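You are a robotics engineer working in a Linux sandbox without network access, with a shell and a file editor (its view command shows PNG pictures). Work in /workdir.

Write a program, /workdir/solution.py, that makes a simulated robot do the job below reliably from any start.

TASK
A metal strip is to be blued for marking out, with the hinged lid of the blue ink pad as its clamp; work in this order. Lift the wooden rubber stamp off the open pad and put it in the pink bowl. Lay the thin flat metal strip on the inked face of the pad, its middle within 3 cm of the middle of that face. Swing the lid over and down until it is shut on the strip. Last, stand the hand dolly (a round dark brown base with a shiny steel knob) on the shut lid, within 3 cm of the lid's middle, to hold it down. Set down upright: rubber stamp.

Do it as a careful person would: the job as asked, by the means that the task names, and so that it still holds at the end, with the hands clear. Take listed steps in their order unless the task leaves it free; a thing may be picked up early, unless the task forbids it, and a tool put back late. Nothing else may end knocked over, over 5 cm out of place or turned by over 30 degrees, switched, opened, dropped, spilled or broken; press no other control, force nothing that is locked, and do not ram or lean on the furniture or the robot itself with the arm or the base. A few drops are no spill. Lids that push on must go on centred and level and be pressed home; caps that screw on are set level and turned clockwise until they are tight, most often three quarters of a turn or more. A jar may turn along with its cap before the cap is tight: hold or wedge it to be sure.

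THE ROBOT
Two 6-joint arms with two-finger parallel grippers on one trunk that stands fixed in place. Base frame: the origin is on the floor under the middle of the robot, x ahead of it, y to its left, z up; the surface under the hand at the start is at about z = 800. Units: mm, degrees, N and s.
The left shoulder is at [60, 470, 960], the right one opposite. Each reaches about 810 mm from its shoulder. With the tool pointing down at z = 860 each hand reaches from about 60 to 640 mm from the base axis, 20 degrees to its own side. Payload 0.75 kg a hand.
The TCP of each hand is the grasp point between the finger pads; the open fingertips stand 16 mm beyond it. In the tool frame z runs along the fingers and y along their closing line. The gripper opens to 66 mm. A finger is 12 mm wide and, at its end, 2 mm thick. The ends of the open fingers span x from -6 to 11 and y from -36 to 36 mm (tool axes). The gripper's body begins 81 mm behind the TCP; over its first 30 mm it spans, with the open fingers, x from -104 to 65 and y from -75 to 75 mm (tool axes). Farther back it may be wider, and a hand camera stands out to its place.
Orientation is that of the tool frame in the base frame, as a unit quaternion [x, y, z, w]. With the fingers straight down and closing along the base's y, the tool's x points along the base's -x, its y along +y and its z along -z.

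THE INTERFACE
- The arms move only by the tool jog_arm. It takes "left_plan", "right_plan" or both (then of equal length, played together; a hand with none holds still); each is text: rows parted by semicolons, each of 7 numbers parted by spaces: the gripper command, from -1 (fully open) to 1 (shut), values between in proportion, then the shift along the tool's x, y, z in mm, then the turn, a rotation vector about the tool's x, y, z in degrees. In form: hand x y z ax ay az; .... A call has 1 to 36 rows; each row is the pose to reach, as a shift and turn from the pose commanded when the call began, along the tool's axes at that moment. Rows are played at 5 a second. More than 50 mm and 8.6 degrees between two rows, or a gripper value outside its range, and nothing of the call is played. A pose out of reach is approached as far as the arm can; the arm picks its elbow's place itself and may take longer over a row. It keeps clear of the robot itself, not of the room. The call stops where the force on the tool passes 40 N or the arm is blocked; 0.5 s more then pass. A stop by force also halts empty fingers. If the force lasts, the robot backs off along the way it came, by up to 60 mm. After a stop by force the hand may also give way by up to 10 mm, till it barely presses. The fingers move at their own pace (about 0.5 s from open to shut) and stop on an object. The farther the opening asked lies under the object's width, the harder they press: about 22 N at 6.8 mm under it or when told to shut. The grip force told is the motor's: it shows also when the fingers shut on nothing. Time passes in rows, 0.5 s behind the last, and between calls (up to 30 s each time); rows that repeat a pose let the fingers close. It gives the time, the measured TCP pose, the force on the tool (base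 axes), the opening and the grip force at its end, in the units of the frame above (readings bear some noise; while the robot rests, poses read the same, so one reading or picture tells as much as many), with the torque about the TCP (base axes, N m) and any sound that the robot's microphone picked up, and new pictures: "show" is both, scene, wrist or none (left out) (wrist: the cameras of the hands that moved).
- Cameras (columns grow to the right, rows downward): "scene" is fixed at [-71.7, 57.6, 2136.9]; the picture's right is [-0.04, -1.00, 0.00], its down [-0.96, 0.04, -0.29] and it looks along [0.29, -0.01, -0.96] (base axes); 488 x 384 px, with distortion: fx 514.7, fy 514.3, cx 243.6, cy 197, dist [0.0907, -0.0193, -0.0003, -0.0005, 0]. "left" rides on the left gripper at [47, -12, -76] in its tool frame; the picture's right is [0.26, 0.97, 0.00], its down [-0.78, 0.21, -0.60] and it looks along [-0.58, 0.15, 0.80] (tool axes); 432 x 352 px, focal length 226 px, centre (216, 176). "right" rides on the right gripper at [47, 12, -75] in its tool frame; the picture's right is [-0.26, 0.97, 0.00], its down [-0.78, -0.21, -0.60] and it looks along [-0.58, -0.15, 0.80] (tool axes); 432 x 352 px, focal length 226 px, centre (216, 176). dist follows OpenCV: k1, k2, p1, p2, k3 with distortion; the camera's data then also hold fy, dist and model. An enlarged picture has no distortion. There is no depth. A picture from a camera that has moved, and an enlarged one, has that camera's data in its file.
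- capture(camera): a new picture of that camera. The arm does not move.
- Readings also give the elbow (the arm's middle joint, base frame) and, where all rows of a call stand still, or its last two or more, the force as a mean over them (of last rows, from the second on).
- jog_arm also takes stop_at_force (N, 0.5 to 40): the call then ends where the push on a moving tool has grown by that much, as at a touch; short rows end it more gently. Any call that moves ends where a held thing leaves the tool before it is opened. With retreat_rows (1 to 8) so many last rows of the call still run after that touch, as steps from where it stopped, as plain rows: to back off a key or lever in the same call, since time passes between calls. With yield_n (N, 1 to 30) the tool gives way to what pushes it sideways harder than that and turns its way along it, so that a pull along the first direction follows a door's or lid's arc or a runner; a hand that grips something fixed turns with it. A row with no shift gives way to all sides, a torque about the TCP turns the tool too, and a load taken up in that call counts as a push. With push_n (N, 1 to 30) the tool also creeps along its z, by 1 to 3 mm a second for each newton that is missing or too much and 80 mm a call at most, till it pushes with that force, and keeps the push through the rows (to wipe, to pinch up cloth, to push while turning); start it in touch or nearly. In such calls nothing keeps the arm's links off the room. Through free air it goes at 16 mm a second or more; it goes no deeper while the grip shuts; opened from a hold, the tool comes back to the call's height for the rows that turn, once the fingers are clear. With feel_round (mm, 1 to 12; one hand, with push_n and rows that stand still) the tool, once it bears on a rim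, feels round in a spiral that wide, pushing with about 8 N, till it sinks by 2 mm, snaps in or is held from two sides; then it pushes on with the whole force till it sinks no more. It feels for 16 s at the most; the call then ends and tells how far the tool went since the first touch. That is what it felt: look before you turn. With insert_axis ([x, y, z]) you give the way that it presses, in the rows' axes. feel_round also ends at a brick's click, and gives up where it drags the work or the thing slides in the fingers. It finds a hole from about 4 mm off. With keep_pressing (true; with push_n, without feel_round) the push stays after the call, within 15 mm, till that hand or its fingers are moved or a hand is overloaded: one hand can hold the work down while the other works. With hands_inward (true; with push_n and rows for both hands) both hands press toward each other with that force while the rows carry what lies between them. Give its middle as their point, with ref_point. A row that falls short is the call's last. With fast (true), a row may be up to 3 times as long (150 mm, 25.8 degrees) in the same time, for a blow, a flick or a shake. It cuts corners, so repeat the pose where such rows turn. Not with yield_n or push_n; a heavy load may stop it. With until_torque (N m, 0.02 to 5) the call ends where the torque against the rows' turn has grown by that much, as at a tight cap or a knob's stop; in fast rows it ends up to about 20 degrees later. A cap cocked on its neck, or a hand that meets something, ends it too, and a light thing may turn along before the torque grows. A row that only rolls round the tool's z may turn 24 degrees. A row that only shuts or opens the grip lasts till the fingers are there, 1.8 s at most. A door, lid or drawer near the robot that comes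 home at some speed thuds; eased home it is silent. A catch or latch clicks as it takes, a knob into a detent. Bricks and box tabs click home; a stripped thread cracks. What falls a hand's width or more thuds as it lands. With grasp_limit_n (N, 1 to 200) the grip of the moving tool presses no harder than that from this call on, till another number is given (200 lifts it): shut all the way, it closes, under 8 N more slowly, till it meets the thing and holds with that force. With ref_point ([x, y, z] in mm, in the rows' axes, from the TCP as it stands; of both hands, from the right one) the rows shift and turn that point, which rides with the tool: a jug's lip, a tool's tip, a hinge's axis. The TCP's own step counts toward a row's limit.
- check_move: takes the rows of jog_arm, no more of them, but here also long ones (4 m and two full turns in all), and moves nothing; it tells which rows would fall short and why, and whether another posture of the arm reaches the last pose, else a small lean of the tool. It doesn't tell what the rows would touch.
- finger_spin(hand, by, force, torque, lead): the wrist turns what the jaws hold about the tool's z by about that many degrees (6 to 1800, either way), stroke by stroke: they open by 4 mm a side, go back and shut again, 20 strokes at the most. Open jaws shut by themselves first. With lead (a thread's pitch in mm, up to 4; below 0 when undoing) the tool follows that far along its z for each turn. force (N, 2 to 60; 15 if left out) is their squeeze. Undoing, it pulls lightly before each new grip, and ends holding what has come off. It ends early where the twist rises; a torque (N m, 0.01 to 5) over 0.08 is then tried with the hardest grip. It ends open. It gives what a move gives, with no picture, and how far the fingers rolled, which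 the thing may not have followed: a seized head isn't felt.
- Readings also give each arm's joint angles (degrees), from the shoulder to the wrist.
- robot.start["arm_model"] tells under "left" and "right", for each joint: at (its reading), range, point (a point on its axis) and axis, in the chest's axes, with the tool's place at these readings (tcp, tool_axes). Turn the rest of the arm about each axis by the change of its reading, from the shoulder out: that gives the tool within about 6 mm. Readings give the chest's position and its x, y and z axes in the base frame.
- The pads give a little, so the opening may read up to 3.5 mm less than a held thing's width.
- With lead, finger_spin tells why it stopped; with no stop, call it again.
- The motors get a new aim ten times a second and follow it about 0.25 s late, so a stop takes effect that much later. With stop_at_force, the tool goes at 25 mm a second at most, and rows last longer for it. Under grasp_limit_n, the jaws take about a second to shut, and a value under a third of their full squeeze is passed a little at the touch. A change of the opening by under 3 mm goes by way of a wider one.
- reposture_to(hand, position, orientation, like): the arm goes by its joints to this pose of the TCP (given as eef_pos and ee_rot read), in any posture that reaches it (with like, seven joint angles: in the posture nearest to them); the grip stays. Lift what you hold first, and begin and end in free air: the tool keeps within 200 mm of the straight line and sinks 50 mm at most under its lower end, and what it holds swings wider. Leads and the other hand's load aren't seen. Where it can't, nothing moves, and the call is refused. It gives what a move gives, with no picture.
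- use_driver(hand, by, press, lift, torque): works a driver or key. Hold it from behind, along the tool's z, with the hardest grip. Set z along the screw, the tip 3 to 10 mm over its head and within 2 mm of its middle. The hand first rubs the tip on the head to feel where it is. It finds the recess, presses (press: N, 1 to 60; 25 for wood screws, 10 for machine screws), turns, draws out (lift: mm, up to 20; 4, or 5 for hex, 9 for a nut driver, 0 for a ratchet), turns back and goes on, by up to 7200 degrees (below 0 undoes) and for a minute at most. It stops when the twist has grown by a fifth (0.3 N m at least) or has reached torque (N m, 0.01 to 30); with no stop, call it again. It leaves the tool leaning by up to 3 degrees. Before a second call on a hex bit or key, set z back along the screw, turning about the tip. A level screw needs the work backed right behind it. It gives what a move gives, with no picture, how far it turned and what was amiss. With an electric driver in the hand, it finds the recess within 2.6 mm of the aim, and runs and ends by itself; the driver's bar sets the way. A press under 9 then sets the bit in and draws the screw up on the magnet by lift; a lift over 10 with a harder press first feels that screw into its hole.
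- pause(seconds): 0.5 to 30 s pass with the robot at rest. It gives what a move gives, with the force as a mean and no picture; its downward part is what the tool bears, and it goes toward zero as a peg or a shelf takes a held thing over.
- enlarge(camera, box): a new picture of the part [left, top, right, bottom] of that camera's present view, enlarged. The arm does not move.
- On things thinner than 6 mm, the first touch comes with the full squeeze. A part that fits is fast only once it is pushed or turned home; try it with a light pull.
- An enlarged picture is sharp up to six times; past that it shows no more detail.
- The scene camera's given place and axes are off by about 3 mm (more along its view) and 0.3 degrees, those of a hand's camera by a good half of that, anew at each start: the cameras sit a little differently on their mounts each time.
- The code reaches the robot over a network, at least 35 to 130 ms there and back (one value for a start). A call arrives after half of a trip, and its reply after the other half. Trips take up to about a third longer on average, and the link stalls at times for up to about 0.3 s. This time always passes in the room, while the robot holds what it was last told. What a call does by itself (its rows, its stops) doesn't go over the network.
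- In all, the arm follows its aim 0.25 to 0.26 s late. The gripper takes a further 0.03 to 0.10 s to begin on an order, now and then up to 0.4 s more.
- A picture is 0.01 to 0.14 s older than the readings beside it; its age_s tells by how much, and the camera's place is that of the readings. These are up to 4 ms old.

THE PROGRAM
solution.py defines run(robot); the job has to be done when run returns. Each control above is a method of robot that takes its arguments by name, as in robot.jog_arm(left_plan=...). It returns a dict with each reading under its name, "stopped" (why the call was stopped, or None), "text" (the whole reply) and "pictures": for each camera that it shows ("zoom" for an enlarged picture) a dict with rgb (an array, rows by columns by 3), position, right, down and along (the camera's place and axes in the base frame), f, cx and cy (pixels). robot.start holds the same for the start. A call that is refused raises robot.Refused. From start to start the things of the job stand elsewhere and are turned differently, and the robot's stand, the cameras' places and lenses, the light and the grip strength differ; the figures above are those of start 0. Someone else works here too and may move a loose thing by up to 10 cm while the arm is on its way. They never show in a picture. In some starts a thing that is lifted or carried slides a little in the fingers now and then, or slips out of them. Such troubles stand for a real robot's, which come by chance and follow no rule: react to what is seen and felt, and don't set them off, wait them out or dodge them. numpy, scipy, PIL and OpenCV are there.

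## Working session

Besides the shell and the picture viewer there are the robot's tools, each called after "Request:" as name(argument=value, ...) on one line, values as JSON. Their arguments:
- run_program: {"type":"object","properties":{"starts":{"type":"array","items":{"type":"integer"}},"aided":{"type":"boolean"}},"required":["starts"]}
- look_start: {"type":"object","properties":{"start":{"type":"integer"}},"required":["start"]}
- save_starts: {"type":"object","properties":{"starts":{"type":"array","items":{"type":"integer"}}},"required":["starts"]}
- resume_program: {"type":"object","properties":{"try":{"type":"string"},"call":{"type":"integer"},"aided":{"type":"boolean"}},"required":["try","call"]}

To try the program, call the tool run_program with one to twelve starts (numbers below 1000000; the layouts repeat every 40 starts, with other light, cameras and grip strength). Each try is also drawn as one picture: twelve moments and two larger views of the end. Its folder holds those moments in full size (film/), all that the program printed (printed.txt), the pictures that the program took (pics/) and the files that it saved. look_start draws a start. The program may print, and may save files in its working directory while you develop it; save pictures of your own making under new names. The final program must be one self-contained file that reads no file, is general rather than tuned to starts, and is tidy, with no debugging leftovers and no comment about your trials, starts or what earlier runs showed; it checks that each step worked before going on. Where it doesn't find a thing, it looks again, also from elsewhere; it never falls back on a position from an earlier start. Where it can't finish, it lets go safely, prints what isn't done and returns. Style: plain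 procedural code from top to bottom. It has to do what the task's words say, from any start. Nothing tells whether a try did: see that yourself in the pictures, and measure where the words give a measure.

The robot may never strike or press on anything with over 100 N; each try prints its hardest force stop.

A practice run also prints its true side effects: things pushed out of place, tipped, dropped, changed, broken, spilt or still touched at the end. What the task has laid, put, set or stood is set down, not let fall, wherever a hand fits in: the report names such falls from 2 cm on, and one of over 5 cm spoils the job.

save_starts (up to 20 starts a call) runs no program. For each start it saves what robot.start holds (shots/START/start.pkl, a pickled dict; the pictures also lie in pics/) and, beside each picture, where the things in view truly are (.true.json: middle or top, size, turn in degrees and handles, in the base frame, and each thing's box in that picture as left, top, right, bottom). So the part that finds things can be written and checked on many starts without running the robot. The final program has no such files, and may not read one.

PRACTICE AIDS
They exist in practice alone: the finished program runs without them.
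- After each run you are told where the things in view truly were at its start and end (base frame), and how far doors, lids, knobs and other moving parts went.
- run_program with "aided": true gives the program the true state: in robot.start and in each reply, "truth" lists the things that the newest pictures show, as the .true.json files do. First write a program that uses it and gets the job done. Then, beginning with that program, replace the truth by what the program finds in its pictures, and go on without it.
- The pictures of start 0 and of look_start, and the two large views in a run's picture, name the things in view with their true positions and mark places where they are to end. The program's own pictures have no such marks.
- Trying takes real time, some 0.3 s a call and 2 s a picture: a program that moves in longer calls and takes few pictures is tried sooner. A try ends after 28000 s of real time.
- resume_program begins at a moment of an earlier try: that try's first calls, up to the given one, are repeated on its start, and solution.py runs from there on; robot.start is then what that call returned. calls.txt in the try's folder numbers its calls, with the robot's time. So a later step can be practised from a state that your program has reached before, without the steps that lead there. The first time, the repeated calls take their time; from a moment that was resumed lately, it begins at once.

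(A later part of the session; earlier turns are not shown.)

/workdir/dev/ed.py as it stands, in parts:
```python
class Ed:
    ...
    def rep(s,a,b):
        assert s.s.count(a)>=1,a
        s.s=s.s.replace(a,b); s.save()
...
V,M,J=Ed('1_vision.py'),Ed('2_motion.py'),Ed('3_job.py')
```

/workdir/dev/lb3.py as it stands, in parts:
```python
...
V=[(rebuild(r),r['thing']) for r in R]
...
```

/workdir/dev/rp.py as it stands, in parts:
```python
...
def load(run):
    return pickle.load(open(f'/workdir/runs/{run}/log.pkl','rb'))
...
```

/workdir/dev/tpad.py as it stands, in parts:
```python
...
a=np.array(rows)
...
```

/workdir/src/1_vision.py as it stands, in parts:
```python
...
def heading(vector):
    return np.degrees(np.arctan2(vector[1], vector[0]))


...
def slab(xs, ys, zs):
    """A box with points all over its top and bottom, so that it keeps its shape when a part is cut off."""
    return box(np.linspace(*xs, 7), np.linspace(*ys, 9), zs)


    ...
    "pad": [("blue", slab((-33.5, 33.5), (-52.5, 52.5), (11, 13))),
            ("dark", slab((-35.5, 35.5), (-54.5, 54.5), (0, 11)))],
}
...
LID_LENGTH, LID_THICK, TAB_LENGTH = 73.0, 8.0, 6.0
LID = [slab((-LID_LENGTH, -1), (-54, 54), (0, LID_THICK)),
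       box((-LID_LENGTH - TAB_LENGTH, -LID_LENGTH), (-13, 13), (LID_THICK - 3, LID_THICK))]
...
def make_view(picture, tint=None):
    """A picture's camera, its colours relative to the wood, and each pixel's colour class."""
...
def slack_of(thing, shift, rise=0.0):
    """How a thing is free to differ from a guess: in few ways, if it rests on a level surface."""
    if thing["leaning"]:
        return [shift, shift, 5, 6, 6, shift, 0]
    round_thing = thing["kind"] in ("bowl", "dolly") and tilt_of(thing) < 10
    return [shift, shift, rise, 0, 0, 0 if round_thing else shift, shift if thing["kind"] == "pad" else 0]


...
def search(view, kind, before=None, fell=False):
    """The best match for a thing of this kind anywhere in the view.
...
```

```bash
cd /workdir && sed -n 1,340p src/3_job.py
```

```text
# ---------------------------------------------------------------- looking

KINDS = ("pad", "bowl", "stamp", "strip", "dolly")
FACE, LID_TOP, BOWL_FLOOR = 13.0, HINGE[2] + LID_THICK, 4.0
SURE_MATCH, GOOD_MATCH, FAIR_MATCH = 0.7, 0.6, 0.45


def take_view(rig, camera):
    view = make_view(rig["robot"].capture(camera=camera)["pictures"][camera], rig["tint"].get(camera))
    rig["tint"].setdefault(camera, view["tint"])
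    return view


def close_view(rig, wide, place):
    """An enlarged scene picture of the table around a place; its grain goes into the map."""
    height, width = wide["rgb"].shape[:2]
    half = min(190 * wide["f"][0] / np.linalg.norm(place - wide["p"]), height / 2) * np.array([width / height, 1])
    middle = np.clip(project(wide, place), half, [width, height] - half)
    reply = rig["robot"].enlarge(camera="scene", box=[int(value) for value in (*(middle - half), *(middle + half))])
    view = make_view(reply["pictures"]["zoom"], wide["tint"])
    grain, valid = grain_seen(view)
    rig["map"][valid] = grain[valid]
    return view


def foot_height(rig, thing):
    """The height of the surface on which the thing rests."""
    pad, bowl = rig["things"].get("pad"), rig["things"].get("bowl")
    if thing["kind"] in ("pad", "bowl"):
        return TABLE
    middle = thing["p"] + thing["R"] @ GRIP_POINT[thing["kind"]] / 3
    ahead, aside, _ = (middle - pad["p"]) @ pad["R"] if pad else (np.inf, np.inf, 0)
    if abs(aside) < 55 and -36 < ahead < (110 if pad["lid"] > 155 else 36):
        return TABLE + (FACE if pad["lid"] > 30 else LID_TOP)
    if bowl and flat_distance(middle, bowl["p"]) < 60:
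        return TABLE + BOWL_FLOOR
    return TABLE


def refit(rig, view, thing):
    """Fit the thing anew, resting on whatever is under it."""
    return fit(view, resting(thing, foot_height(rig, thing)), slack_of(thing, 10))


def survey(rig):
    """Park the hands and find the things with the scene camera."""
    for hand in HANDS:
        park(rig, hand)
    rig["wide"], closer = take_view(rig, "scene"), []
    held = [rig[hand]["held"]["kind"] for hand in HANDS if rig[hand]["held"]]
    for kind in KINDS:
        before = rig["things"].pop(kind, None)
        if kind in held or kind == "strip" and rig["things"].get("pad", {"lid": 180})["lid"] < 75:
            continue
        thing = search(rig["wide"], kind, before)
        if thing["match"]:
            thing = refit(rig, rig["wide"], thing)
            view = next((view for view in closer if in_picture(view, project(view, thing["p"]), 95)), None)
            if view is None:
                view = close_view(rig, rig["wide"], thing["p"])
                closer.append(view)
            thing = refit(rig, view, thing)
            fell = kind in rig["fell"]
            if (fell or thing["match"] < 0.8) and (other := search(view, kind, before, fell))["match"]:
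                thing = max(thing, refit(rig, view, other), key=lambda thing: thing["match"])
            note("  scene", kind, thing["p"], heading(thing["R"][:, 0]), thing["lid"], thing["match"], *([thing["R"][:, 2] * 100] if tilt_of(thing) > 5 else []))
            if thing["match"] > GOOD_MATCH:
                rig["things"][kind] = thing


def hand_view(rig, hand):
    """A picture from the hand's camera. Where the grain tells its true place, the arm's errors are learnt from it."""
    arm, angles, view = rig[hand], read_angles(rig, hand), take_view(rig, hand)
    p, R = read_pose(rig, hand)
    lever, axes = view["p"] - p, view["R"]
    fingers = finger_points(rig["now"][hand + "_width"])
    view["fingers"] = [planes_of((fingers[fingers[:, 1] * side > 0] @ R.T - lever) @ axes) - [0, 0, 0, 1]
                       for side in (-1, 1)]
    shift, twist = correction(arm, angles)
    tilts = [(0, 0)] if arm["errors"].any() else [(0, 0), (4, 0), (-4, 0), (0, 4), (0, -4)]
    for tilt in tilts:
        guess = turn([*tilt, 0]) @ twist
        located = locate_camera(rig["map"], dict(view, p=p + shift + guess @ lever, R=guess @ axes))
        if located:
            twist = located["R"] @ axes.T
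            learn_errors(arm, angles, located["p"] - twist @ lever - p, twist)
            break
    note("  locate", hand, located and located["support"], correction(arm, angles)[0] - shift, correction(arm, angles)[0], turn_of(correction(arm, angles)[1]))
    shift, twist = correction(arm, angles)
    return dict(located or dict(view, p=p + shift + twist @ lever, R=twist @ axes), located=bool(located))


def other_views(rig):
    """Enlarged parts of the whole table, then views of it from each hand."""
    for x in (300, 600):
        for y in (0, 280, -280):
            yield close_view(rig, rig["wide"], np.array([x, y, TABLE]))
    for hand, side in zip(HANDS, (1, -1)):
        for x, y, azimuth in ((520, 300, -80), (230, 180, -15)):
            move(rig, hand, [(np.array([x, y * side, TABLE + 230]), tool_axes(azimuth * side, 0))], 35)
            yield hand_view(rig, hand)
        park(rig, hand)


def look_around(rig, kind):
    """Look again, and from elsewhere, for a thing of which the survey is not sure."""
    for view in other_views(rig):
        thing, known = search(view, kind, rig["things"].get(kind)), rig["things"].get(kind, {"match": GOOD_MATCH})
        thing = refit(rig, view, thing) if thing["match"] else thing
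        note("  around", kind, thing.get("p"), thing["match"])
        if thing["match"] > known["match"]:
            rig["things"][kind] = thing
            if thing["match"] > SURE_MATCH:
                break
    for hand in HANDS:
        park(rig, hand)


def sight(view, thing, any_lid=False):
    """The thing as the view shows it near its expected place, or None."""
    slack = slack_of(thing, 8, 1.5 if view["located"] else 3)
    slacks = [slack, [3, 3, 12, 8, 8, 8, 0]] if tilt_of(thing) > 10 else [slack]
    starts = [dict(thing, lid=lid) for lid in range(0, 171, 15) if any_lid] + [thing]
    start = max((fit(view, start, slack, (8, 5, 3)) for start in starts), key=lambda thing: thing["match"])
    seen = max((fit(view, dict(thing, lid=start["lid"]), slack, reaches) for slack in slacks
                for reaches in ((8, 5, 3, 2, 2), (28, 16, 8, 5, 3, 2))), key=lambda thing: thing["match"])
    note("  sight", thing["kind"], seen["p"] - thing["p"], turn_of(seen["R"] @ thing["R"].T), seen["match"], *([thing["lid"], seen["lid"]] if thing["kind"] == "pad" else []))
    moved = np.linalg.norm(seen["p"] - thing["p"])
    return seen if seen["match"] > (FAIR_MATCH if moved < 6 else GOOD_MATCH) and moved < 25 else None


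def approach(rig, hand, pose):
    """Come to a pose from above, stopping on the way to locate the hand where its camera sees the table."""
    p, R = pose
    to_upright = swing_to(R[:, 2], -UP)
    above = raised((p, turn(unit(to_upright) * max(0.0, np.linalg.norm(to_upright) - 32)) @ R),
                   max(0.0, TABLE + 150 - p[2]))
    inward = unit((rig[hand]["shoulder"] - p) * [1, 1, 0])
    above = min(((above[0] + inward * back, above[1]) for back in range(0, 160, 10)),
                key=lambda pose: strain(rig[hand], [pose]))
    rig[hand]["opening"] = OPEN
    if not move(rig, hand, [above], 30):
        return False
    hand_view(rig, hand)
    start = tool_pose(rig, hand)
    path = clear_path(obstacles(rig), gripper_points(OPEN), [start] + route(rig[hand], start, pose, 15))
    return settle(rig, hand, path[-1], 5, 20, path[1:-1])


# ---------------------------------------------------------------- planning grips

def shyness(rig, task, R):
    """A cost for tool axes like those with which the same task has failed."""
    return 20 * sum(task == other and np.linalg.norm(turn_of(R @ axes.T)) < 20 for other, axes in rig["failed"])


def holding_pose(thing, held):
    """The tool's pose in which the thing lies as held, that is, as given in tool axes."""
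    R = thing["R"] @ held["R"].T
    return thing["p"] - R @ held["p"], R


def in_tool(thing, pose):
    return dict(thing, p=(thing["p"] - pose[0]) @ pose[1], R=pose[1].T @ thing["R"])


def from_tool(held, pose):
    return dict(held, p=pose[0] + pose[1] @ held["p"], R=pose[1] @ held["R"])


def swung(held, share=1.0):
    """The held thing once it has swung this share of the way round its knob into line with the fingers."""
    swing, knob = turn(swing_to(held["R"][:, 2], -UP) * share), held["R"] @ GRIP_POINT[held["kind"]]
    return dict(held, p=held["p"] + knob - swing @ knob, R=swing @ held["R"])


def grips(rig, hand, thing):
    """Ways to grip the thing, as (cost, tool pose, width between the fingers)."""
    for lean in range(0, 58, 4):
        if thing["kind"] == "strip":
            for quarter, along in [(90, 0), (90, -10), (90, 10), (270, 0), (270, -10), (270, 10), (0, 0), (180, 0)]:
                R = tool_axes(heading(thing["R"][:, 0]) + quarter, lean)
                point = thing["p"] + thing["R"][:, 1] * along - R @ [2.5 + min(lean / 6, 3), 0, TIP]
                point[2] = thing["p"][2] - (R @ TIP_CORNER)[2]
                yield (lean + abs(along), (point, R), 16.0) if quarter % 180 else (lean + 25, (point, R), 50.0)
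            continue
        knob, width = thing["p"] + thing["R"] @ GRIP_POINT[thing["kind"]], KNOB_WIDTH[thing["kind"]]
        for aside in (0, -20, 20, -45, 45):
            R = tool_axes(azimuth_to(rig, hand, knob) + aside, lean)
            if tilt_of(thing) < 10:
                yield lean + abs(aside) / 3, (knob - R @ [2.5, 0, 4], R), width
                continue
            across = unit(np.cross(thing["R"][:, 2], R[:, 2]))
            for y in (across, -across) if abs(across[2]) < 0.35 else ():
                R = np.c_[np.cross(y, R[:, 2]), y, R[:, 2]]
                for shallower in (0, 5):
                    yield lean + 100 * abs(y[2]) + 4 * shallower, (knob - R @ [2.5, 0, 6 + shallower], R), width


def goal_on(base, kind):
    """Where a thing is to rest on the bowl or the pad."""
    return base["p"] + base["R"][:, 2] * {"stamp": BOWL_FLOOR, "strip": FACE, "dolly": LID_TOP}[kind]


def spare_room(held, R, pad):
    """How much nearer to a pad's front edge a strip, held with the tool's axes at R, could safely lie."""
    if not pad or held["kind"] != "strip":
        return 0.0
    return 20 - np.abs(points_of(dict(held, p=np.zeros(3))) @ R.T @ pad["R"][:, 0]).max()


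def put_pose(held, R, goal, pad=None):
    """The tool's pose with axes R that rests the held thing on the goal; on a pad's face, away from its lid."""
    thing, room = from_tool(held, (np.zeros(3), R)), spare_room(held, R, pad)
    if room > 0:
        goal = goal - pad["R"][:, 0] * min(room, 5)
    return goal - np.r_[thing["p"][:2], points_of(thing)[:, 2].min()], R


def plan_put(rig, hand, held, width, goal, pad=None):
    """The tool's axes that suit the arm best for setting the held thing down upright at the goal."""
    bodies = obstacles(rig, [held["kind"], pad and "pad"])
    level, points = held["R"].T, gripper_points(width + RELEASE[held["kind"]])
    tips, price = ((0, 6, 12, 18, 24), 1.5) if held["kind"] == "strip" else ((0, -3, 3, -6, 6), 6)
    choices = sorted((abs(aside) / 5 + abs(tip) * price, aside, tip)
                     for aside in (0, -20, 20, -40, 40, -65, 65, -100, 100, -140, 140) for tip in tips)
    best = None
    for cost, aside, tip in choices:
        if best and best["cost"] <= cost:
            break
        R = turn(UP * (azimuth_to(rig, hand, goal) + aside - facing(level))) @ level @ turn([0, -tip, 0])
        pose = put_pose(held, R, goal, pad)
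        cost += strain(rig[hand], [pose, raised(pose, HOVER[held["kind"]])]) + 2.5 * max(0.0, -spare_room(held, R, pad))
        if np.isfinite(cost):
            best = cheapest([best, {"cost": cost + crowding(clearance(bodies, points, pose)), "R": R}])
    return best


def plan_carry(rig, thing, goal, pad=None):
    """The hand and the grip that carry the thing to the goal with the least trouble, or None."""
    kind = thing["kind"]
    bodies = obstacles(rig, [kind, foot_height(rig, thing) > TABLE + BOWL_FLOOR and "pad"])
    if tilt_of(thing) > 10:
        bodies.append(body_of(parts_of(thing)[0][1]))
    choices = [(cost + strain(rig[hand], [pose, backed(pose, 70), raised(pose, 40)]) + shyness(rig, kind, pose[1]),
                hand, pose, width) for hand in HANDS for cost, pose, width in grips(rig, hand, thing)]
    best = None
    for cost, hand, pose, width in sorted(choices, key=lambda choice: choice[0]):
        if cost >= (best["cost"] if best else np.inf):
            break
        extra, opening = min((price + crowding(min(clearance(bodies, gripper_points(opening), backed(pose, back))
                                                   for back in (0, 20, 45))), opening)
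                             for price, opening in ((0, min(OPEN, width + 26)), (12, width + 14), (40, width + 8)))
        cost += extra
        held = in_tool(thing, pose)
        carried = swung(held) if tilt_of(thing) > 10 else held
        put = cost < (best["cost"] if best else np.inf) and plan_put(rig, hand, carried, width, goal, pad)
        if put:
            best = cheapest([best, {"cost": cost + put["cost"], "hand": hand, "held": held, "width": width,
                                    "opening": opening, "goal": goal,
                                    "left": from_tool(carried, put_pose(carried, put["R"], goal, pad))}])
    return best


def free_spots(rig, view, near):
    """Places with bare table all around them, the nearest first."""
    grid = level_grid(MAP_CORNER, WORK_SIZE, 5, TABLE)
    bare = sample(view["is"]["wood"] + view["is"]["orange"] * 0.5, project(view, grid)) > 0.3
    room = 5 * cv2.distanceTransform(cv2.medianBlur(bare.astype(np.uint8), 3), cv2.DIST_L2, 3)
    spots = grid[::8, ::8][room[::8, ::8] > 60]
    return sorted((spot for spot in spots if all(flat_distance(spot, thing["p"]) > 75
                                                 for thing in rig["things"].values())),
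                  key=lambda spot: flat_distance(spot, near))


def plan_relay(rig, thing, goal, pad):
    """A first carry to a free spot from which a second one reaches the goal."""
    plans = []
    for spot in free_spots(rig, rig["wide"], np.array([400.0, 0.0]))[:8]:
        first = plan_carry(rig, thing, spot)
        second = first and plan_carry(rig, first["left"], goal, pad)
        if second:
            plans.append(dict(first, cost=first["cost"] + second["cost"] / 2 + 30, relay=True))
    return cheapest(plans)


# ---------------------------------------------------------------- picking and placing

KNOB_WIDTH = {"stamp": 28.0, "dolly": 36.0}
RELEASE = {"stamp": 22.0, "strip": 7.0, "dolly": 22.0}
HOVER = {"stamp": 60.0, "strip": 35.0, "dolly": 30.0}
BASE = {"stamp": "bowl", "strip": "pad", "dolly": "pad"}


def pick(rig, thing, plan):
    """Grip a thing, correcting by the hand's camera on the way down. True if the fingers hold it."""
    hand, hover = plan["hand"], 10 if thing["kind"] == "strip" else 0
    note("pick", thing["kind"], hand, plan["cost"], "z", holding_pose(thing, plan["held"])[1][:, 2] * 100, plan["width"], plan["opening"], plan["goal"])
    if not approach(rig, hand, backed(holding_pose(thing, plan["held"]), 70)):
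        return False
    thing = first = sight(hand_view(rig, hand), thing)
    rig[hand]["opening"] = plan["opening"]
    for attempt in range(4):
        if not thing:
            return False
        pose = raised(holding_pose(thing, plan["held"]), hover)
        miss = pose[0] - tool_pose(rig, hand)[0]
        if np.hypot(*miss[:2]) < 2.5 and abs(miss[2]) < 4 or attempt == 3:
            break
        if not settle(rig, hand, pose, 2, 10):
            return False
        thing = sight(hand_view(rig, hand), first)
    note("  miss", miss)
    if hover:
        touch_down(rig, hand, 20)
    width = set_fingers(rig, hand, 0.0, 4)
    note("  width", width, rig["now"][hand + "_gripper_force"])
    held = in_tool(thing, tool_pose(rig, hand))
    held.update(p=held["p"] * [1, 0, 1] + plan["held"]["p"] * [0, 1, 0], width=width)
    if thing["kind"] == "strip" and 0.8 < width < 5:
        # The strip has flipped onto its edge. Set down with the hand rolled aside, it will fall flat.
        rig[hand]["held"] = dict(held, R=turn([30 if hand == "left" else -30, 0, 0]) @ held["R"])
    elif -6 < width - plan["width"] < 4:
        rig[hand]["held"] = held
    return rig[hand]["held"] is not None


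def still_holds(rig, hand):
    """Whether the fingers' opening says that the thing is still between them."""
    arm = rig[hand]
    if arm["held"] and rig["now"][hand + "_width"] < arm["held"]["width"] / 4:
        rig["fell"].add(arm["held"]["kind"])
        arm["held"] = None
    return arm["held"] is not None


def check_hold(rig, hand, view):
    """Measure how the thing now sits in the fingers. True if it is still there."""
```

```bash
cd /workdir && sed -n 340,670p src/3_job.py; cat dev/ed.py dev/use.sh dev/sum.sh dev/odd.sh dev/tpad.py
```

```text
    """Measure how the thing now sits in the fingers. True if it is still there."""
    if not still_holds(rig, hand):
        note("  LOST")
        return False
    arm, pose = rig[hand], tool_pose(rig, hand)
    seen = fit(view, from_tool(arm["held"], pose), [4, 4, 4, 6, 6, 6, 0], (12, 8, 5, 3, 2))
    note("  hold", in_tool(seen, pose)["p"] + in_tool(seen, pose)["R"] @ GRIP_POINT[seen["kind"]], turn_of(in_tool(seen, pose)["R"] @ arm["held"]["R"].T), seen["match"], rig["now"][hand + "_width"])
    if seen["match"] > GOOD_MATCH:
        arm["held"] = in_tool(seen, pose)
    return True


def load_points(held):
    """Points on the gripper and on what it holds, in tool axes."""
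    load = points_of(held)
    return np.vstack([gripper_points(held["width"]), load, (load + np.roll(load, 1, 0)) / 2])


def lift_off(rig, hand):
    """Raise the held thing a little and draw it back from under whatever overhangs it."""
    pose, held = raised(tool_pose(rig, hand), 10), rig[hand]["held"]
    bodies, points = obstacles(rig, [held["kind"], "pad"]), load_points(held)
    end = max((backed(pose, back) for back in (10, 25, 40, 55)),
              key=lambda end: min(14, *(clearance(bodies, points, raised(end, rise)) for rise in range(0, 100, 10))))
    move(rig, hand, [pose, end], 8)


def let_hang(rig, hand, spot):
    """Take a toppled thing by its knob to above a spot and ease the grip until it swings upright."""
    arm, start = rig[hand], tool_pose(rig, hand)
    stages = [swung(arm["held"], share) for share in np.linspace(0, 1, 9)]
    place, axes = spot + UP * (20 + GRIP_POINT[arm["held"]["kind"]][2]), turn(swing_to(start[1][:, 2], -UP)) @ start[1]
    _, end = min((strain(arm, [(place, turn(UP * yaw) @ axes)]) + abs(yaw) / 30, yaw) for yaw in range(-165, 181, 15))
    path = [start] + route(arm, start, (place, turn(UP * end) @ axes), 15)
    points = np.vstack([load_points(held) for held in stages[::4]])
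    move(rig, hand, clear_path(obstacles(rig, [arm["held"]["kind"]]), points, path), 12)
    for force in (14, 8, 5, 3, 2, 1):
        if not jog(rig, hand, [(0.0, np.zeros(3), np.zeros(3))] * 15, grasp_limit_n=force):
            break
        view, pose = hand_view(rig, hand), tool_pose(rig, hand)
        seen = max((fit(view, from_tool(held, pose), [3, 3, 3, 6, 6, 6, 0], (12, 8, 5, 3, 2)) for held in stages),
                   key=lambda thing: thing["match"])
        note("  hang", force, tilt_of(seen), seen["match"], rig["now"][hand + "_width"], TRUTH(seen["kind"]))
        arm["held"] = in_tool(seen, pose)
        if seen["match"] > FAIR_MATCH and tilt_of(seen) < 15:
            break
    jog(rig, hand, [(0.0, np.zeros(3), np.zeros(3))] * 4, grasp_limit_n=200)


def carry_to(rig, hand, goal, pad):
    """Carry the held thing to above the goal, keeping it low. Returns the hand's view if it gets there with it."""
    held, start = rig[hand]["held"], tool_pose(rig, hand)
    put, bodies = plan_put(rig, hand, held, held["width"], goal, pad), obstacles(rig, [held["kind"]])
    if not put:
        return None
    above = raised(put_pose(held, put["R"], goal, pad), HOVER[held["kind"]])
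    path = detour(rig[hand], bodies, start, above, put_pose(held, put["R"], UP * (TABLE + 22))[0][2])
    arrived = move(rig, hand, clear_path(bodies, load_points(held), path), 20)
    view = hand_view(rig, hand)
    return view if check_hold(rig, hand, view) and arrived else None


def set_down(rig, hand, goal, pad):
    """Lower the held thing onto the goal. True if it comes to rest there."""
    held = rig[hand]["held"]
    put = plan_put(rig, hand, held, held["width"], goal, pad)
    pose = put_pose(held, put["R"] if put else tool_pose(rig, hand)[1], goal, pad)
    settle(rig, hand, raised(pose, 8), 3, 10, [(np.r_[pose[0][:2], tool_pose(rig, hand)[0][2]], pose[1])])
    touched = still_holds(rig, hand) and touch_down(rig, hand, tool_pose(rig, hand)[0][2] - pose[0][2] + 14)
    miss = tool_pose(rig, hand)[0] - pose[0]
    note("  touch", touched, miss, "tilt", tilt_of(from_tool(held, tool_pose(rig, hand))))
    return touched and still_holds(rig, hand) and np.hypot(*miss[:2]) < 12 and miss[2] < 12


def let_go(rig, hand, extra):
    """Open the fingers a little and draw the hand back."""
    set_fingers(rig, hand, min(OPEN, rig["now"][hand + "_width"] + extra), 4)
    move(rig, hand, [stand_off(tool_pose(rig, hand), 60)], 12)
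    rig[hand].update(opening=OPEN, held=None)


def deliver(rig, hand, kind):
    """Set the held thing down on its base, looking for that anew if it isn't seen there. True if it rests on it."""
    before = None
    for _ in range(3):
        base, held = rig["things"].get(BASE[kind]), rig[hand]["held"]
        if not base or not held or not plan_put(rig, hand, held, held["width"], goal_on(base, kind), base):
            break
        view = carry_to(rig, hand, goal_on(base, kind), base)
        unmoved = before and flat_distance(base["p"], before["p"]) < 5
        seen = view and (sight(view, base) or sight(close_view(rig, rig["wide"], base["p"]), base) or unmoved and base)
        before = base
        if seen and set_down(rig, hand, goal_on(seen, kind), seen):
            rig["fell"].discard(kind)
            return True
        if still_holds(rig, hand):
            survey(rig)
            check_hold(rig, hand, hand_view(rig, hand))
    return False


def put_aside(rig, hand, wished=()):
    """Set the held thing down on a wished spot, else on a free one nearby, else right under the hand."""
    held, tries = rig[hand]["held"], 0
    for spot in [*wished, *free_spots(rig, rig["wide"], tool_pose(rig, hand)[0])] if held else ():
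        if tries < 3 and still_holds(rig, hand) and plan_put(rig, hand, held, held["width"], spot):
            tries += 1
            if carry_to(rig, hand, spot, None) and set_down(rig, hand, spot, None):
                return
    if still_holds(rig, hand):
        touch_down(rig, hand, 250)


def bring(rig, kind):
    """One try at bringing a thing to its base, or to where the other hand can take it over."""
    thing, base = rig["things"][kind], rig["things"][BASE[kind]]
    plan = plan_carry(rig, thing, goal_on(base, kind), base)
    if not plan or plan["cost"] > 80 or tilt_of(thing) > 10:
        relay = plan_relay(rig, thing, goal_on(base, kind), base)
        plan = relay if relay and tilt_of(thing) > 10 else cheapest([plan, relay])
    if not plan:
        return
    hand = plan["hand"]
    if pick(rig, thing, plan):
        lift_off(rig, hand)
        if tilt_of(thing) > 10:
            let_hang(rig, hand, plan["goal"])
        check_hold(rig, hand, hand_view(rig, hand))
        if plan.get("relay"):
            put_aside(rig, hand, [plan["goal"]])
        elif not deliver(rig, hand, kind):
            put_aside(rig, hand)
    else:
        rig["failed"].append((kind, holding_pose(thing, plan["held"])[1]))
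    let_go(rig, hand, RELEASE[kind])


# ---------------------------------------------------------------- the lid

UPRIGHT, AJAR, SHUT = 100.0, 45.0, 8.0
TAB = np.array([-LID_LENGTH - TAB_LENGTH, 0.0, LID_THICK])
# Points of the lid's free edge by which it can be hooked, with a price for each: its tab and its corners.
CATCHES = [(0, TAB), *[(15, np.array([-LID_LENGTH, aside, LID_THICK])) for aside in (-38, 38)]]


def slope_of(pad, direction):
    """The angle of the lid at which it is parallel to a direction that points down along it."""
    local = direction @ pad["R"]
    return np.degrees(np.arctan2(-local[2], local[0]))


def hook_path(pad, R, catch):
    """Poses in which the open fingers straddle the lid's edge, and the far one draws the lid upright.

    That finger rises along the edge as it goes; a level pull would drag the light pad over the table.
    """
    parallel = slope_of(pad, R[:, 2])
    along, outward = (pad["R"] @ turn([0, parallel, 0])).T[[0, 2]]
    tip = R @ [2.5, OPEN / 2 * np.sign(R[:, 1] @ outward), TIP]
    across = np.radians(np.clip(pad["lid"] - parallel, 10, 90))
    overlap = np.clip(((OPEN - 3) * np.cos(across) - LID_THICK - 3) / np.sin(across), 9, 26)
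    overlap = min(overlap, (on_lid(pad, catch)[2] - TABLE - 6) / -along[2])
    swing = np.clip(pad["lid"] - 85, 15, 35)
    stages = [(0, -20, 12), (0, 4, 10), (0, overlap, 3), (swing / 2, (overlap + 9) / 2, 0), (swing, 9, 0)]
    return [(on_lid(pad, catch, pad["lid"] - by) + along * past + outward * gap - tip, R) for by, past, gap in stages]


def push_pose(pad, R, angle, overlap, gap):
    """The pose in which the shut fingers reach overlap mm past the lid's tab, gap mm off it."""
    flank = R @ [-FLANK, 0, 1]
    parallel = slope_of(pad, flank)
    along = turn([0, min(angle - parallel, 0), 0]) @ (flank @ pad["R"])
    outward = turn([0, min(angle, parallel), 0]) @ UP
    return on_lid(pad, TAB, angle) + pad["R"] @ (along * overlap + outward * gap) - R @ TIP_CORNER, R


def push_path(pad, R):
    """Poses in which the shut fingers get behind the lid's tab and follow it down to just above the pad."""
    behind = [push_pose(pad, R, pad["lid"], 18, gap) for gap in (16, 4)]
    return [stand_off(behind[0], 25), *behind] + [
        push_pose(pad, R, pad["lid"] * (1 - share) + min(5, pad["lid"]) * share, 16 + 10 * share, 0)
        for share in np.linspace(0.1, 1, 10)]


def stroke_path(pad, plan):
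    return push_path(pad, plan["R"]) if plan["catch"] is None else hook_path(pad, plan["R"], plan["catch"])


def plan_lid(rig):
    """The hand, its axes and the point to hook, if any, for the next stroke; the fingers as steep as can be."""
    pad, bodies = rig["things"]["pad"], obstacles(rig, ["pad", "lid", "strip"])
    hooking = pad["lid"] > UPRIGHT
    plans = []
    for hand in HANDS:
        for lean in range(0, 64, 4):
            for aside in range(-96, 97, 12) if lean else [0]:
                z = tool_axes(azimuth_to(rig, hand, pad["p"]) + aside, lean)[:, 2]
                square = unit(np.cross(pad["R"][:, 1], z))
                if hooking:
                    cost = 2 * max(0.0, pad["lid"] - 40 - slope_of(pad, z)) + lean ** 2 / 70
                    plans += [{"cost": cost + price, "hand": hand, "R": np.c_[np.cross(y, z), y, z], "catch": catch}
                              for y in (square, -square) for price, catch in CATCHES]
                else:
                    cost = max(0.0, 90 - slope_of(pad, z)) / 2 + lean ** 2 / 70
                    plans += [{"cost": cost, "hand": hand, "R": np.c_[square, np.cross(z, square), z], "catch": None}]
    best, points = None, gripper_points(OPEN if hooking else 0)
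    for plan in sorted(plans, key=lambda plan: plan["cost"]):
        if best and best["cost"] <= plan["cost"]:
            break
        path = stroke_path(pad, plan)
        plan["cost"] += strain(rig[plan["hand"]], path[:3] + path[:2:-3]) + shyness(rig, "lid", plan["R"])
        if np.isfinite(plan["cost"]):
            plan["cost"] += crowding(min(clearance(bodies, points, pose) for pose in path[::2]))
            best = cheapest([best, plan])
    return best


def face_lid(rig):
    """Plan a stroke and bring its hand near; plan anew if that hand sees the lid at another angle."""
    for _ in range(3):
        plan, pad = plan_lid(rig), rig["things"]["pad"]
        if not plan:
            break
        hand, start = plan["hand"], backed(stroke_path(pad, plan)[0], 50)
        note("lid", plan["catch"], hand, plan["cost"], "z", plan["R"][:, 2] * 100, "x", plan["R"][:, 0] * 100, slope_of(pad, plan["R"][:, 2]), TRUTH())
        seen = approach(rig, hand, start) and sight(hand_view(rig, hand), pad, any_lid=True)
        if not seen:
            rig["failed"].append(("lid", plan["R"]))
            break
        rig["things"]["pad"] = seen
        if abs(seen["lid"] - pad["lid"]) < 10:
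            return plan
        park(rig, hand)
    return None


def swing_lid(rig):
    """One stroke toward shutting the lid: hook it upright, or push it down from there."""
    plan = face_lid(rig)
    if not plan:
        return
    pad, hand, pushing = rig["things"]["pad"], plan["hand"], plan["catch"] is None
    if pushing:
        set_fingers(rig, hand, 0.0)
    path = stroke_path(pad, plan)
    went = settle(rig, hand, path[1], 2.5, 10, path[:1])
    if went:
        path = stroke_path(sight(hand_view(rig, hand), pad) or pad, plan)
        went = settle(rig, hand, path[2], 1.5, 4) and move(rig, hand, path[3:], 4 if pushing else 2.5)
    pressed = went and pushing and touch_down(rig, hand, 18)
    note("  end", went, pressed, tool_pose(rig, hand)[0] - path[-1][0], TRUTH())
    if not went:
        rig["failed"].append(("lid", plan["R"]))
    move(rig, hand, [(stand_off if pushing else backed)(tool_pose(rig, hand), 50)], 12)
    rig[hand]["opening"] = OPEN
    if pressed:
        set_fingers(rig, hand, OPEN)
        seen = sight(hand_view(rig, hand), dict(pad, lid=0.0), any_lid=True)
        rig["done"]["lid"] = not seen or seen["lid"] < SHUT


# ---------------------------------------------------------------- the job

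MOST_TRIES = 12
STEPS = {"stamp": "the stamp does not stand in the bowl", "strip": "the strip does not lie on the pad",
         "lid": "the lid is not shut", "dolly": "the dolly does not stand on the lid"}


def steps_left(rig):
    """The steps that are not done, in their order. Where a thing is out of sight, its last verdict stands."""
    pad, bowl, stamp, strip, dolly = (rig["things"].get(kind) for kind in KINDS)
    done = rig["done"]
    if stamp and bowl:
        done["stamp"] = flat_distance(stamp["p"], bowl["p"]) < 30 and tilt_of(stamp) < 10
    if strip and pad:
        margin = 4 if done.get("strip") else 0
        corners = np.abs((points_of(strip) - pad["p"]) @ pad["R"])[:, :2]
        done["strip"] = flat_distance(strip["p"], pad["p"]) < 22 + margin and (corners - margin < (35, 54)).all()
    if pad:
        weighted = dolly and flat_distance(dolly["p"], pad["p"]) < 45
        done["lid"] = done.get("lid") and (pad["lid"] < AJAR or weighted)
    if dolly and pad:
        done["dolly"] = flat_distance(dolly["p"], pad["p"]) < 20 and tilt_of(dolly) < 10
    return [step for step in STEPS if not done.get(step) or step in rig["fell"]]


def try_step(rig, step):
    """Make sure of the things that the step needs, have one go at it and look at the outcome."""
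    needed = ["pad"] if step == "lid" else [BASE[step], step]
    for kind in needed:
        if rig["things"].get(kind, {"match": 0})["match"] < SURE_MATCH:
            look_around(rig, kind)
    if step not in steps_left(rig):
        return
    if all(kind in rig["things"] for kind in needed):
        if step == "lid":
            swing_lid(rig)
        else:
            bring(rig, step)
    survey(rig)


def free_hands(rig):
    """Set down whatever is held and take both hands out of the way."""
    for hand in HANDS:
        if rig[hand]["held"]:
            put_aside(rig, hand)
            let_go(rig, hand, 10)
        park(rig, hand)


def run(robot):
    rig = make_rig(robot)
    tries = dict.fromkeys(STEPS, 0)
    survey(rig)
    while (left := steps_left(rig)) and tries[left[0]] < MOST_TRIES:
        tries[left[0]] += 1
        note("STEP", left[0], tries[left[0]], "clock", rig["now"]["clock"])
        try:
            try_step(rig, left[0])
        except robot.Refused as refusal:
            print("A call was refused:", refusal)
            free_hands(rig)
            survey(rig)
        if tries[left[0]] > MOST_TRIES / 2:
            rig["fell"].discard(left[0])
    for step in left:
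        print("Not done:", STEPS[step])
class Ed:
    def __init__(s,p): s.p='/workdir/src/'+p; s.s=open(s.p).read()
    def rep(s,a,b):
        assert s.s.count(a)>=1,a
        s.s=s.s.replace(a,b); s.save()
    def span(s,a,b,new):
        i=s.s.index(a); j=s.s.index(b,i) if b else len(s.s); s.s=s.s[:i]+new+s.s[j:]; s.save()
    def save(s): open(s.p,'w').write(s.s)
V,M,J=Ed('1_vision.py'),Ed('2_motion.py'),Ed('3_job.py')
#!/bin/bash
# use.sh 'python prefix' [extra file]: make solution.py a dev stub
python3 - "$1" "$2" <<'PY'
import sys
extra=sys.argv[1]+'\n'+(open('/workdir/dev/'+sys.argv[2]).read() if sys.argv[2] else '')
open('/workdir/solution.py','w').write("import sys\nsys.path.insert(0,'/workdir/dev')\nimport harness\ndef run(robot):\n    harness.go(robot,%r)\n"%extra)
PY
#!/bin/bash
for d in runs/$1*; do echo "== $d: $(grep STEP $d/debug.txt | awk '{printf "%s ", $2}')"; grep -h "^DROP\|^!!\|Not done\|Trace\|Error" $d/debug.txt | grep -v "thud" | cut -c1-130 | head -7; done
#!/bin/bash
# only the odd lines of runs: odd.sh 027
for d in runs/$1*; do echo "== $d: $(grep STEP $d/debug.txt | awk '{printf "%s ", $2}')"; grep -h "^!!\|LOST\|around\|Not done\|Traceback\|Error\|refused\|hang\|touch False\|end False" $d/debug.txt | grep -v "heard: thud" | cut -c1-150 | head -${2:-8}
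awk '/^  sight/{m=0; for(i=NF;i>0;i--) if ($i ~ /\]$/) {m=$(i+1); break}; if (m<0.62) print "  weak", $0}' $d/debug.txt | cut -c1-120 | head -4; done
import sys,pickle,glob,numpy as np
def load(d):
    ns={}; [exec(open(f).read(),ns) for f in sorted(glob.glob(d+'/*.py'))]; return ns
A,B=load('dev/src_v5'),load('src')
np.set_printoptions(suppress=True,linewidth=200,precision=2)
rows=[]
for d in sorted(glob.glob('runs/027_*')+glob.glob('runs/045_*')):
    log=pickle.load(open(d+'/log.pkl','rb'))
    idx=[i for i,(n,k,o) in enumerate(log[:-1]) if n=='capture' and k['camera']=='scene' and log[i+1][0]=='enlarge' and log[i-1][0]=='jog_arm']
    before=None
    for i in (idx[0],idx[-2],idx[-1]):
        r=[]
        for N in (A,B):
            w=N['make_view'](log[i][2]['pictures']['scene']); z=N['make_view'](log[i+1][2]['pictures']['zoom'],w['tint'])
            t=N['search'](w,'pad',before); t=N['fit'](z,N['fit'](w,t,N['slack_of'](t,10)),N['slack_of'](t,10)); r+=[*t['p'][:2],t['lid'],t['match']]
        before=t; rows.append(r)
a=np.array(rows)
for k,n in enumerate(('open','shut','dolly on')):
    b=a[k::3]; print(n,'shift',np.abs(b[:,4:6]-b[:,:2]).max(0),'lid old',np.percentile(b[:,2],[0,50,100]),'new',np.percentile(b[:,6],[0,50,100]),'match old',np.percentile(b[:,3],[0,50]),'new',np.percentile(b[:,7],[0,50]))
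```

```bash
cd /workdir && python - <<'E'
exec(open('dev/ed.py').read())
V.rep("slab((-35.5, 35.5), (-54.5, 54.5), (0, 11))","slab((-35.5, 37), (-54.5, 54.5), (0, 11))")
V.rep("slab((-LID_LENGTH, -1), (-54, 54)","slab((-LID_LENGTH, 0), (-54, 54)")
J.rep("""            if (fell or thing["match"] < 0.8) and (other := search(view, kind, before, fell))["match"]:""",
"""            doubtful = fell or thing["match"] < (0.96 if kind == "pad" else 0.8)
            if doubtful and (other := search(view, kind, before, fell))["match"]:""")
E
diff dev/src_v5/1_vision.py src/1_vision.py; cat dev/tv.py; cat dev/lb3.py; cat dev/tpad2.py; ls runs | tail -30; ls shots | wc -l
```

```text
5a6,7
> from contextlib import suppress
> 
76c78
<             ("dark", slab((-36, 36), (-55, 55), (0, 11)))],
---
>             ("dark", slab((-35.5, 37), (-54.5, 54.5), (0, 11)))],
87,88c89,90
< LID = [slab((-LID_LENGTH, -1), (-55, 55), (0, LID_THICK)),
<        box((-LID_LENGTH - TAB_LENGTH, -LID_LENGTH), (-14, 14), (LID_THICK - 3, LID_THICK))]
---
> LID = [slab((-LID_LENGTH, 0), (-54, 54), (0, LID_THICK)),
>        box((-LID_LENGTH - TAB_LENGTH, -LID_LENGTH), (-13, 13), (LID_THICK - 3, LID_THICK))]
153c155
<             "rgb": picture["rgb"], "tone": tone, "tint": wood[1:], "fingers": [],
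---
>             "rgb": picture["rgb"], "tone": tone, "tint": wood[1:], "fingers": [], "located": True,
import sys,json,pickle,time; exec(open('src/1_vision.py').read())
np.set_printoptions(suppress=True,linewidth=200,precision=1)
N={'pad':'ink pad','stamp':'rubber stamp','strip':'aluminium offcut','dolly':'hand dolly','bowl':'pink bowl'}
M={k:[] for k in N}
for s in map(int,sys.argv[1:]):
    P=pickle.load(open(f'shots/{s}/start.pkl','rb'))['pictures']['scene']; T={t['name']:t.get('centre',t.get('top')) for t in json.load(open(f'shots/{s}/pics/000_scene.true.json'))['things']}
    v=make_view(P); off=None
    for k in N:
        t=search(v,k)
        if not t['match']: print(s,k,'none'); continue
        if k=='stamp': t=fit(v,resting(t,813),slack_of(t,10))
        e=t['p'][:2]-T[N[k]][:2] if N[k] in T else np.zeros(2)*np.nan
        if off is None: off=e
        else: e=e-off
        M[k].append(t['match'])
        if not np.linalg.norm(e)<9 or t['match']<0.65 or tilt_of(t)>5: print(s,k,e,round(t['match'],2),round(tilt_of(t)))
print({k:np.round(np.percentile(m,[0,10,50]),2).tolist() for k,m in M.items()})
exec(open('dev/rp.py').read())
R=pickle.load(open('dev/lb.pkl','rb'))
V=[(rebuild(r),r['thing']) for r in R]
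def setgeo(q):
    hw,z0,L,tw,bw,bl,fw,fl=q
    LID[0]=slab((-L,-1),(-hw,hw),(z0,LID_THICK)); LID[1]=box((-79,-L),(-tw,tw),(LID_THICK-3,LID_THICK))
    SHAPES['pad'][1]=('dark',slab((-bl,bl),(-bw,bw),(0,11))); SHAPES['pad'][0]=('blue',slab((-fl,fl),(-fw,fw),(11,13)))
def report(q):
    setgeo(q); acc={}
    d=[];dz=[];mt=[]
    for v,t0 in V:
        t=fit(v,dict(t0,lid=120.9),[8,8,0,0,0,8,0]); e=edges_near(v,t,4)
        b=(e['points']-t['p'])@t['R']; loc=(b-HINGE)@turn([0,120.9,0]); off=e['offset']*np.linalg.norm(e['points']-v['p'],axis=1)/226
        L=q[2]; P=e['part']; side=np.abs(loc[:,1])>q[0]-0.1; top=loc[:,0]<-L+0.1; bs=np.abs(b[:,1])>q[4]-0.1
        for name,m in (('face',P==0),('bside top',(P==1)&bs&(b[:,2]>10)),('bside foot',(P==1)&bs&(b[:,2]<1)),('bfront top',(P==1)&~bs&(b[:,2]>10)&(b[:,0]<0)),('bfront foot',(P==1)&~bs&(b[:,2]<1)&(b[:,0]<0)),('ltop in',(P==2)&top&~side&(loc[:,2]<q[1]+.1)),('ltop out',(P==2)&top&~side&(loc[:,2]>7.9)),('lside in',(P==2)&side&~top&(loc[:,2]<q[1]+.1)),('lside out',(P==2)&side&~top&(loc[:,2]>7.9)),('tab end',(P==3)&(loc[:,0]<-78.9)&(np.abs(loc[:,1])<q[3]-.1)),('tab side',(P==3)&(np.abs(loc[:,1])>q[3]-.1))):
            m=m&(e['strength']>0.4); acc.setdefault(name,[]).extend(off[m])
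        s=fit(v,dict(t0,lid=120.9),slack_of(t0,8,1.5)); d.append(s['lid']-120.9); dz.append(s['p'][2]-800); mt.append(s['match'])
    print(q,'lid bias',np.round([np.mean(d),np.std(d),np.min(d),np.max(d)],1),'dz',round(np.mean(dz),2),'match',round(np.mean(mt),3))
    print('   ',', '.join(f'{k} {np.mean(np.clip(a,-2.5,2.5)):.2f} ({len(a)})' for k,a in acc.items() if len(a)))
for q in eval(sys.argv[1]): report(q)
exec(open('dev/rp.py').read())
from multiprocessing import Pool
import os
def pic(f):
    j=json.load(open(f[:-4]+'.json')); j['rgb']=cv2.imread(f)[:,:,::-1].copy(); return j
def setgeo(q):
    hw,l1,b0,b1,bw=q
    LID[0]=slab((-73,l1),(-hw,hw),(0,LID_THICK)); SHAPES['pad'][1]=('dark',slab((b0,b1),(-bw,bw),(0,11)))
def one(d):
    w=make_view(pic(sorted(glob.glob(d+'/pics/*scene.png'))[1])); z=make_view(pic(sorted(glob.glob(d+'/pics/*zoom.png'))[0]),w['tint']); out=[]
    for q in Q:
        setgeo(q); r=[]
        for s in (1,-1):
            t=search(w,'pad',make_thing('pad',[0,0,0],turn(UP*(0 if s>0 else 180)))); a=t['match']; t=fit(z,fit(w,t,slack_of(t,10)),slack_of(t,10)); r+=[a,t['match'],t['lid']]
        out.append(r)
    return out
Q=eval(sys.argv[1])
D=sorted(glob.glob('runs/02[6789]_*')+glob.glob('runs/038_*'))
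with Pool(2) as p: a=np.array(p.map(one,D))
np.set_printoptions(precision=2)
for k,q in enumerate(Q):
    b=a[:,k]; print(q,'wide true',np.percentile(b[:,0],[0,10,50]),'margin',np.sort(b[:,0]-b[:,3])[:5],'| zoom true',np.percentile(b[:,1],[0,10,50]),'false max',np.sort(b[:,4])[-3:],'margin',np.sort(b[:,1]-b[:,4])[:3],'lid',np.percentile(b[:,2],[0,50,100]))
038_start241
038_start242
038_start243
038_start244
038_start245
038_start246
038_start247
038_start248
038_start249
038_start250
038_start251
039_start244
039_start247
039_start251
040_start244
041_start247
042_start247
043_start247
044_start242
044_start244
044_start246
044_start247
044_start248
044_start251
045_start242
045_start244
045_start246
045_start247
045_start248
045_start251
40
```

```bash
cd /workdir && cat dev/rp.py; cat > dev/tpad3.py <<'E'
exec(open('dev/rp.py').read())
from multiprocessing import Pool
import os
def pic(f):
    j=json.load(open(f[:-4]+'.json')); j['rgb']=cv2.imread(f)[:,:,::-1].copy(); return j
def one(d):
    w=make_view(pic(sorted(glob.glob(d+'/pics/*scene.png'))[1])); z=make_view(pic(sorted(glob.glob(d+'/pics/*zoom.png'))[0]),w['tint'])
    t=search(w,'pad'); t=fit(w,t,slack_of(t,10)); h0=heading(t['R'][:,0]); t=fit(z,t,slack_of(t,10)); m0=t['match']
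    o=search(z,'pad'); o=fit(z,o,slack_of(o,10))
    b=max(t,o,key=lambda t:t['match']) if m0<0.96 else t
    return [h0,m0,heading(o['R'][:,0]),o['match'],heading(b['R'][:,0]),b['lid'],b['match']]
D=sorted(glob.glob('runs/02[6789]_*')+glob.glob('runs/038_*')+glob.glob('runs/045_*'))
with Pool(2) as p: a=np.array(p.map(one,D))
np.set_printoptions(precision=2,suppress=True)
print(len(a)); print(np.percentile(a,[0,10,50,100],axis=0))
for d,r in zip(D,a):
    if r[1]<0.96 or abs(r[0])>90 or abs(r[2])>90: print(d,r)
E
time python dev/tpad3.py
```

```text
"""offline helpers: load a run, rebuild views"""
import pickle,glob,sys,types,json
for f in sorted(glob.glob('/workdir/src/*.py')): exec(open(f).read())
np.set_printoptions(suppress=True,linewidth=200,precision=1)
def load(run):
    return pickle.load(open(f'/workdir/runs/{run}/log.pkl','rb'))
def pics(log):
    return [(i,c,o['pictures'][c]) for i,(n,k,o) in enumerate(log) if n in('capture','enlarge') for c in o['pictures']]
def build_map(log,upto=10**9):
    m=np.zeros(MAP_GRID.shape[:2],np.float32); tint=None
    for i,c,p in pics(log):
        if i>upto: break
        if c=='scene' and tint is None: tint=make_view(p)['tint']
        if c=='zoom':
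            g,v=grain_seen(make_view(p,tint)); m[v]=g[v]
    return m
def draw(view,things=(),lines=(),scale=2,crop=None,gamma=0.7):
    im=cv2.resize((255*(view['rgb'][:,:,::-1]/255.)**gamma).astype(np.uint8),None,fx=scale,fy=scale,interpolation=cv2.INTER_CUBIC)
    P=lambda pts:((project(view,np.array(pts,float))+0.5)*scale-0.5).round().astype(np.int32)
    for t in things:
        for _,pts in parts_of(t): cv2.polylines(im,[cv2.convexHull(P(pts))],True,(0,255,0),1)
    for pts,col in lines:
        q=P(pts)
        if len(q)==8:
            for a in range(8):
                for b in (1,2,4):
                    if not a&b: cv2.line(im,tuple(map(int,q[a])),tuple(map(int,q[a|b])),col,1)
        else:
            for a in q: cv2.circle(im,tuple(map(int,a)),2,col,-1)
    if crop is not None:
        c=P([crop[0]])[0]; w,h=crop[1:]; im=cv2.getRectSubPix(im,(w,h),(float(c[0]),float(c[1])))
    return im
def recs(run,what):
    """recorded views or sightings with their views rebuilt by the present code"""
    log=load(run); out=[]
    for r in pickle.load(open(f'/workdir/runs/{run}/rec.pkl','rb')):
        if r['what']==what:
            r['pic']=list(log[r['i']][2]['pictures'].items())[0]; r['run']=run
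            r['first']=[q for q in pics(log) if q[1]==r['pic'][0]][0][2]; out.append(r)
    return out
def rebuild(r):
    v=make_view(r['pic'][1],make_view(r['first'])['tint']); v.update({k:r['view'][k] for k in ('p','R','fingers','located')}); return v
COL={'wood':(120,170,210),'blue':(255,60,0),'brown':(20,40,140),'orange':(0,140,255),'pink':(220,150,255),'steel':(255,255,255),'black':(0,0,0)}
def classes(v): return sum(v['is'][k][...,None]*np.array(c,float) for k,c in COL.items()).astype(np.uint8)
def montage(ims,cols,size=None):
    ims=[cv2.resize(i,size,interpolation=cv2.INTER_AREA) if size else i for i in ims]
    while len(ims)%cols: ims.append(ims[0]*0)
    cv2.imwrite('/workdir/dev/a.png',np.vstack([np.hstack(ims[i:i+cols]) for i in range(0,len(ims),cols)]))
def tru(o,name):
    T=o.get('truth')
    if not T: return None
    T=T['things'] if isinstance(T,dict) and 'things' in T else T
    if isinstance(T,dict): T=[t for v in T.values() for t in (v['things'] if isinstance(v,dict) else v)]
    return ([tuple(t.get(a) for a in ('centre','yaw','tilt','now')) for t in T if t['name']==name or name in('stamp','offcut','dolly') and name in t['name']] or [None])[0]
52
[[ -0.68   0.97  -0.43   0.97  -0.4  118.45   0.97]
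 [ -0.44   0.98  -0.23   0.98  -0.23 119.61   0.98]
 [ -0.11   0.99  -0.03   0.99  -0.03 120.09   0.99]
 [  1.1    1.     0.39   1.     0.41 121.17   1.  ]]
real	0m45.615s
user	1m23.878s
sys	0m0.461s
```

```bash
cd /workdir && time python dev/tpad.py; python dev/tv.py 19 24 33 37 39 8
```

```text
open shift [0.31 0.25] lid old [118.49 119.95 120.54] new [118.45 120.14 120.69] match old [0.84 0.98] new [0.97 0.99]
shut shift [2.91 3.61] lid old [  0.     4.01 149.9 ] new [  0.    23.12 150.61] match old [0.88 0.99] new [0.87 0.99]
dolly on shift [2.09 3.64] lid old [  0.     0.   149.75] new [  0.    22.11 150.74] match old [0.87 0.99] new [0.86 0.98]
19 pad [ 6.  -7.3] 0.99 0
{'pad': [0.96, 0.98, 1.0], 'stamp': [0.69, 0.73, 0.84], 'strip': [0.92, 0.95, 0.99], 'dolly': [0.81, 0.84, 0.88], 'bowl': [0.88, 0.9, 0.95]}
real	1m1.407s
user	1m1.188s
sys	0m0.315s
```

```bash
cd /workdir && cat >> dev/tpad.py <<'E'
print(np.sort(a[1::3,2]).round()); print(np.sort(a[1::3,6]).round()); print(np.sort(a[2::3,2]).round()); print(np.sort(a[2::3,6]).round())
E
python dev/tpad.py | tail -4; grep -h "scene pad" runs/045_start24[2478]/debug.txt | cut -c1-100
```

```text
[  0.   0.   0.   0.   0.   0.   0.   0.   2.   6.   8.  10.  16.  17.  20.  22.  31. 150.]
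[  0.   0.   0.   9.   9.  17.  22.  22.  22.  24.  24.  24.  26.  31.  32.  34.  36. 151.]
[  0.   0.   0.   0.   0.   0.   0.   0.   0.   0.   1.   4.   8.  18.  19.  20.  31. 150.]
[  0.   0.   0.   5.   7.   8.  18.  19.  22.  23.  23.  23.  23.  24.  24.  26.  34. 151.]
  scene pad [568.6 -51.9 800. ] 0.1 120.57 0.99
  scene pad [569.1 -53.1 800. ] 0.2 120.92 1.0
  scene pad [569.  -52.9 800. ] 0.2 120.96 1.0
  scene pad [569. -53. 800.] 0.3 120.93 1.0
  scene pad [567.8 -54.2 800. ] 0.4 121.58 1.0
  scene pad [567.5 -54.3 800. ] 0.6 87.65 1.0
  scene pad [567.1 -53.6 800. ] 0.6 12.63 1.0
  scene pad [566.7 -53.4 800. ] 0.5 15.2 1.0
  scene pad [567.2 -53.4 800. ] 0.6 0.86 1.0
  scene pad [519.6  54.3 800. ] 0.0 119.97 1.0
  scene pad [518.8  55.  800. ] 0.1 120.69 1.0
  scene pad [518.8  55.  800. ] 0.1 120.73 1.0
  scene pad [518.8  55.  800. ] 0.1 120.7 1.0
  scene pad [519.1  54.7 800. ] 0.0 120.83 1.0
  scene pad [518.3  54.8 800. ] 0.4 84.58 1.0
  scene pad [517.4  56.9 800. ] 0.4 0.0 1.0
  scene pad [517.5  57.7 800. ] 0.5 0.0 1.0
  scene pad [517.3  57.7 800. ] 0.5 0.0 1.0
  scene pad [449.8  59.3 800. ] -0.1 119.92 0.97
  scene pad [449.9  58.9 800. ] 0.1 120.31 0.99
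  scene pad [450.   58.9 800. ] 0.1 120.17 0.99
  scene pad [449.9  58.9 800. ] 0.1 120.21 0.98
  scene pad [452.   58.8 800. ] 0.0 120.88 0.99
  scene pad [451.2  59.  800. ] 0.3 90.08 0.97
  scene pad [447.9  62.9 800. ] 0.2 27.04 0.94
  scene pad [448.6  59.9 800. ] 0.4 0.0 0.96
  scene pad [448.6  60.  800. ] 0.4 0.0 0.95
  scene pad [366.4  53.8 800. ] -0.2 119.93 0.98
  scene pad [366.9  53.5 800. ] -0.2 120.49 1.0
  scene pad [367.   53.5 800. ] -0.2 120.57 1.0
  scene pad [366.9  53.5 800. ] -0.1 120.55 1.0
  scene pad [368.3  55.  800. ] -0.2 121.32 1.0
  scene pad [367.5  54.9 800. ] 0.1 87.09 1.0
  scene pad [366.4  57.8 800. ] -0.3 0.0 0.99
  scene pad [366.4  57.8 800. ] -0.2 0.0 0.99
  scene pad [366.5  57.6 800. ] -0.2 0.0 0.98
```

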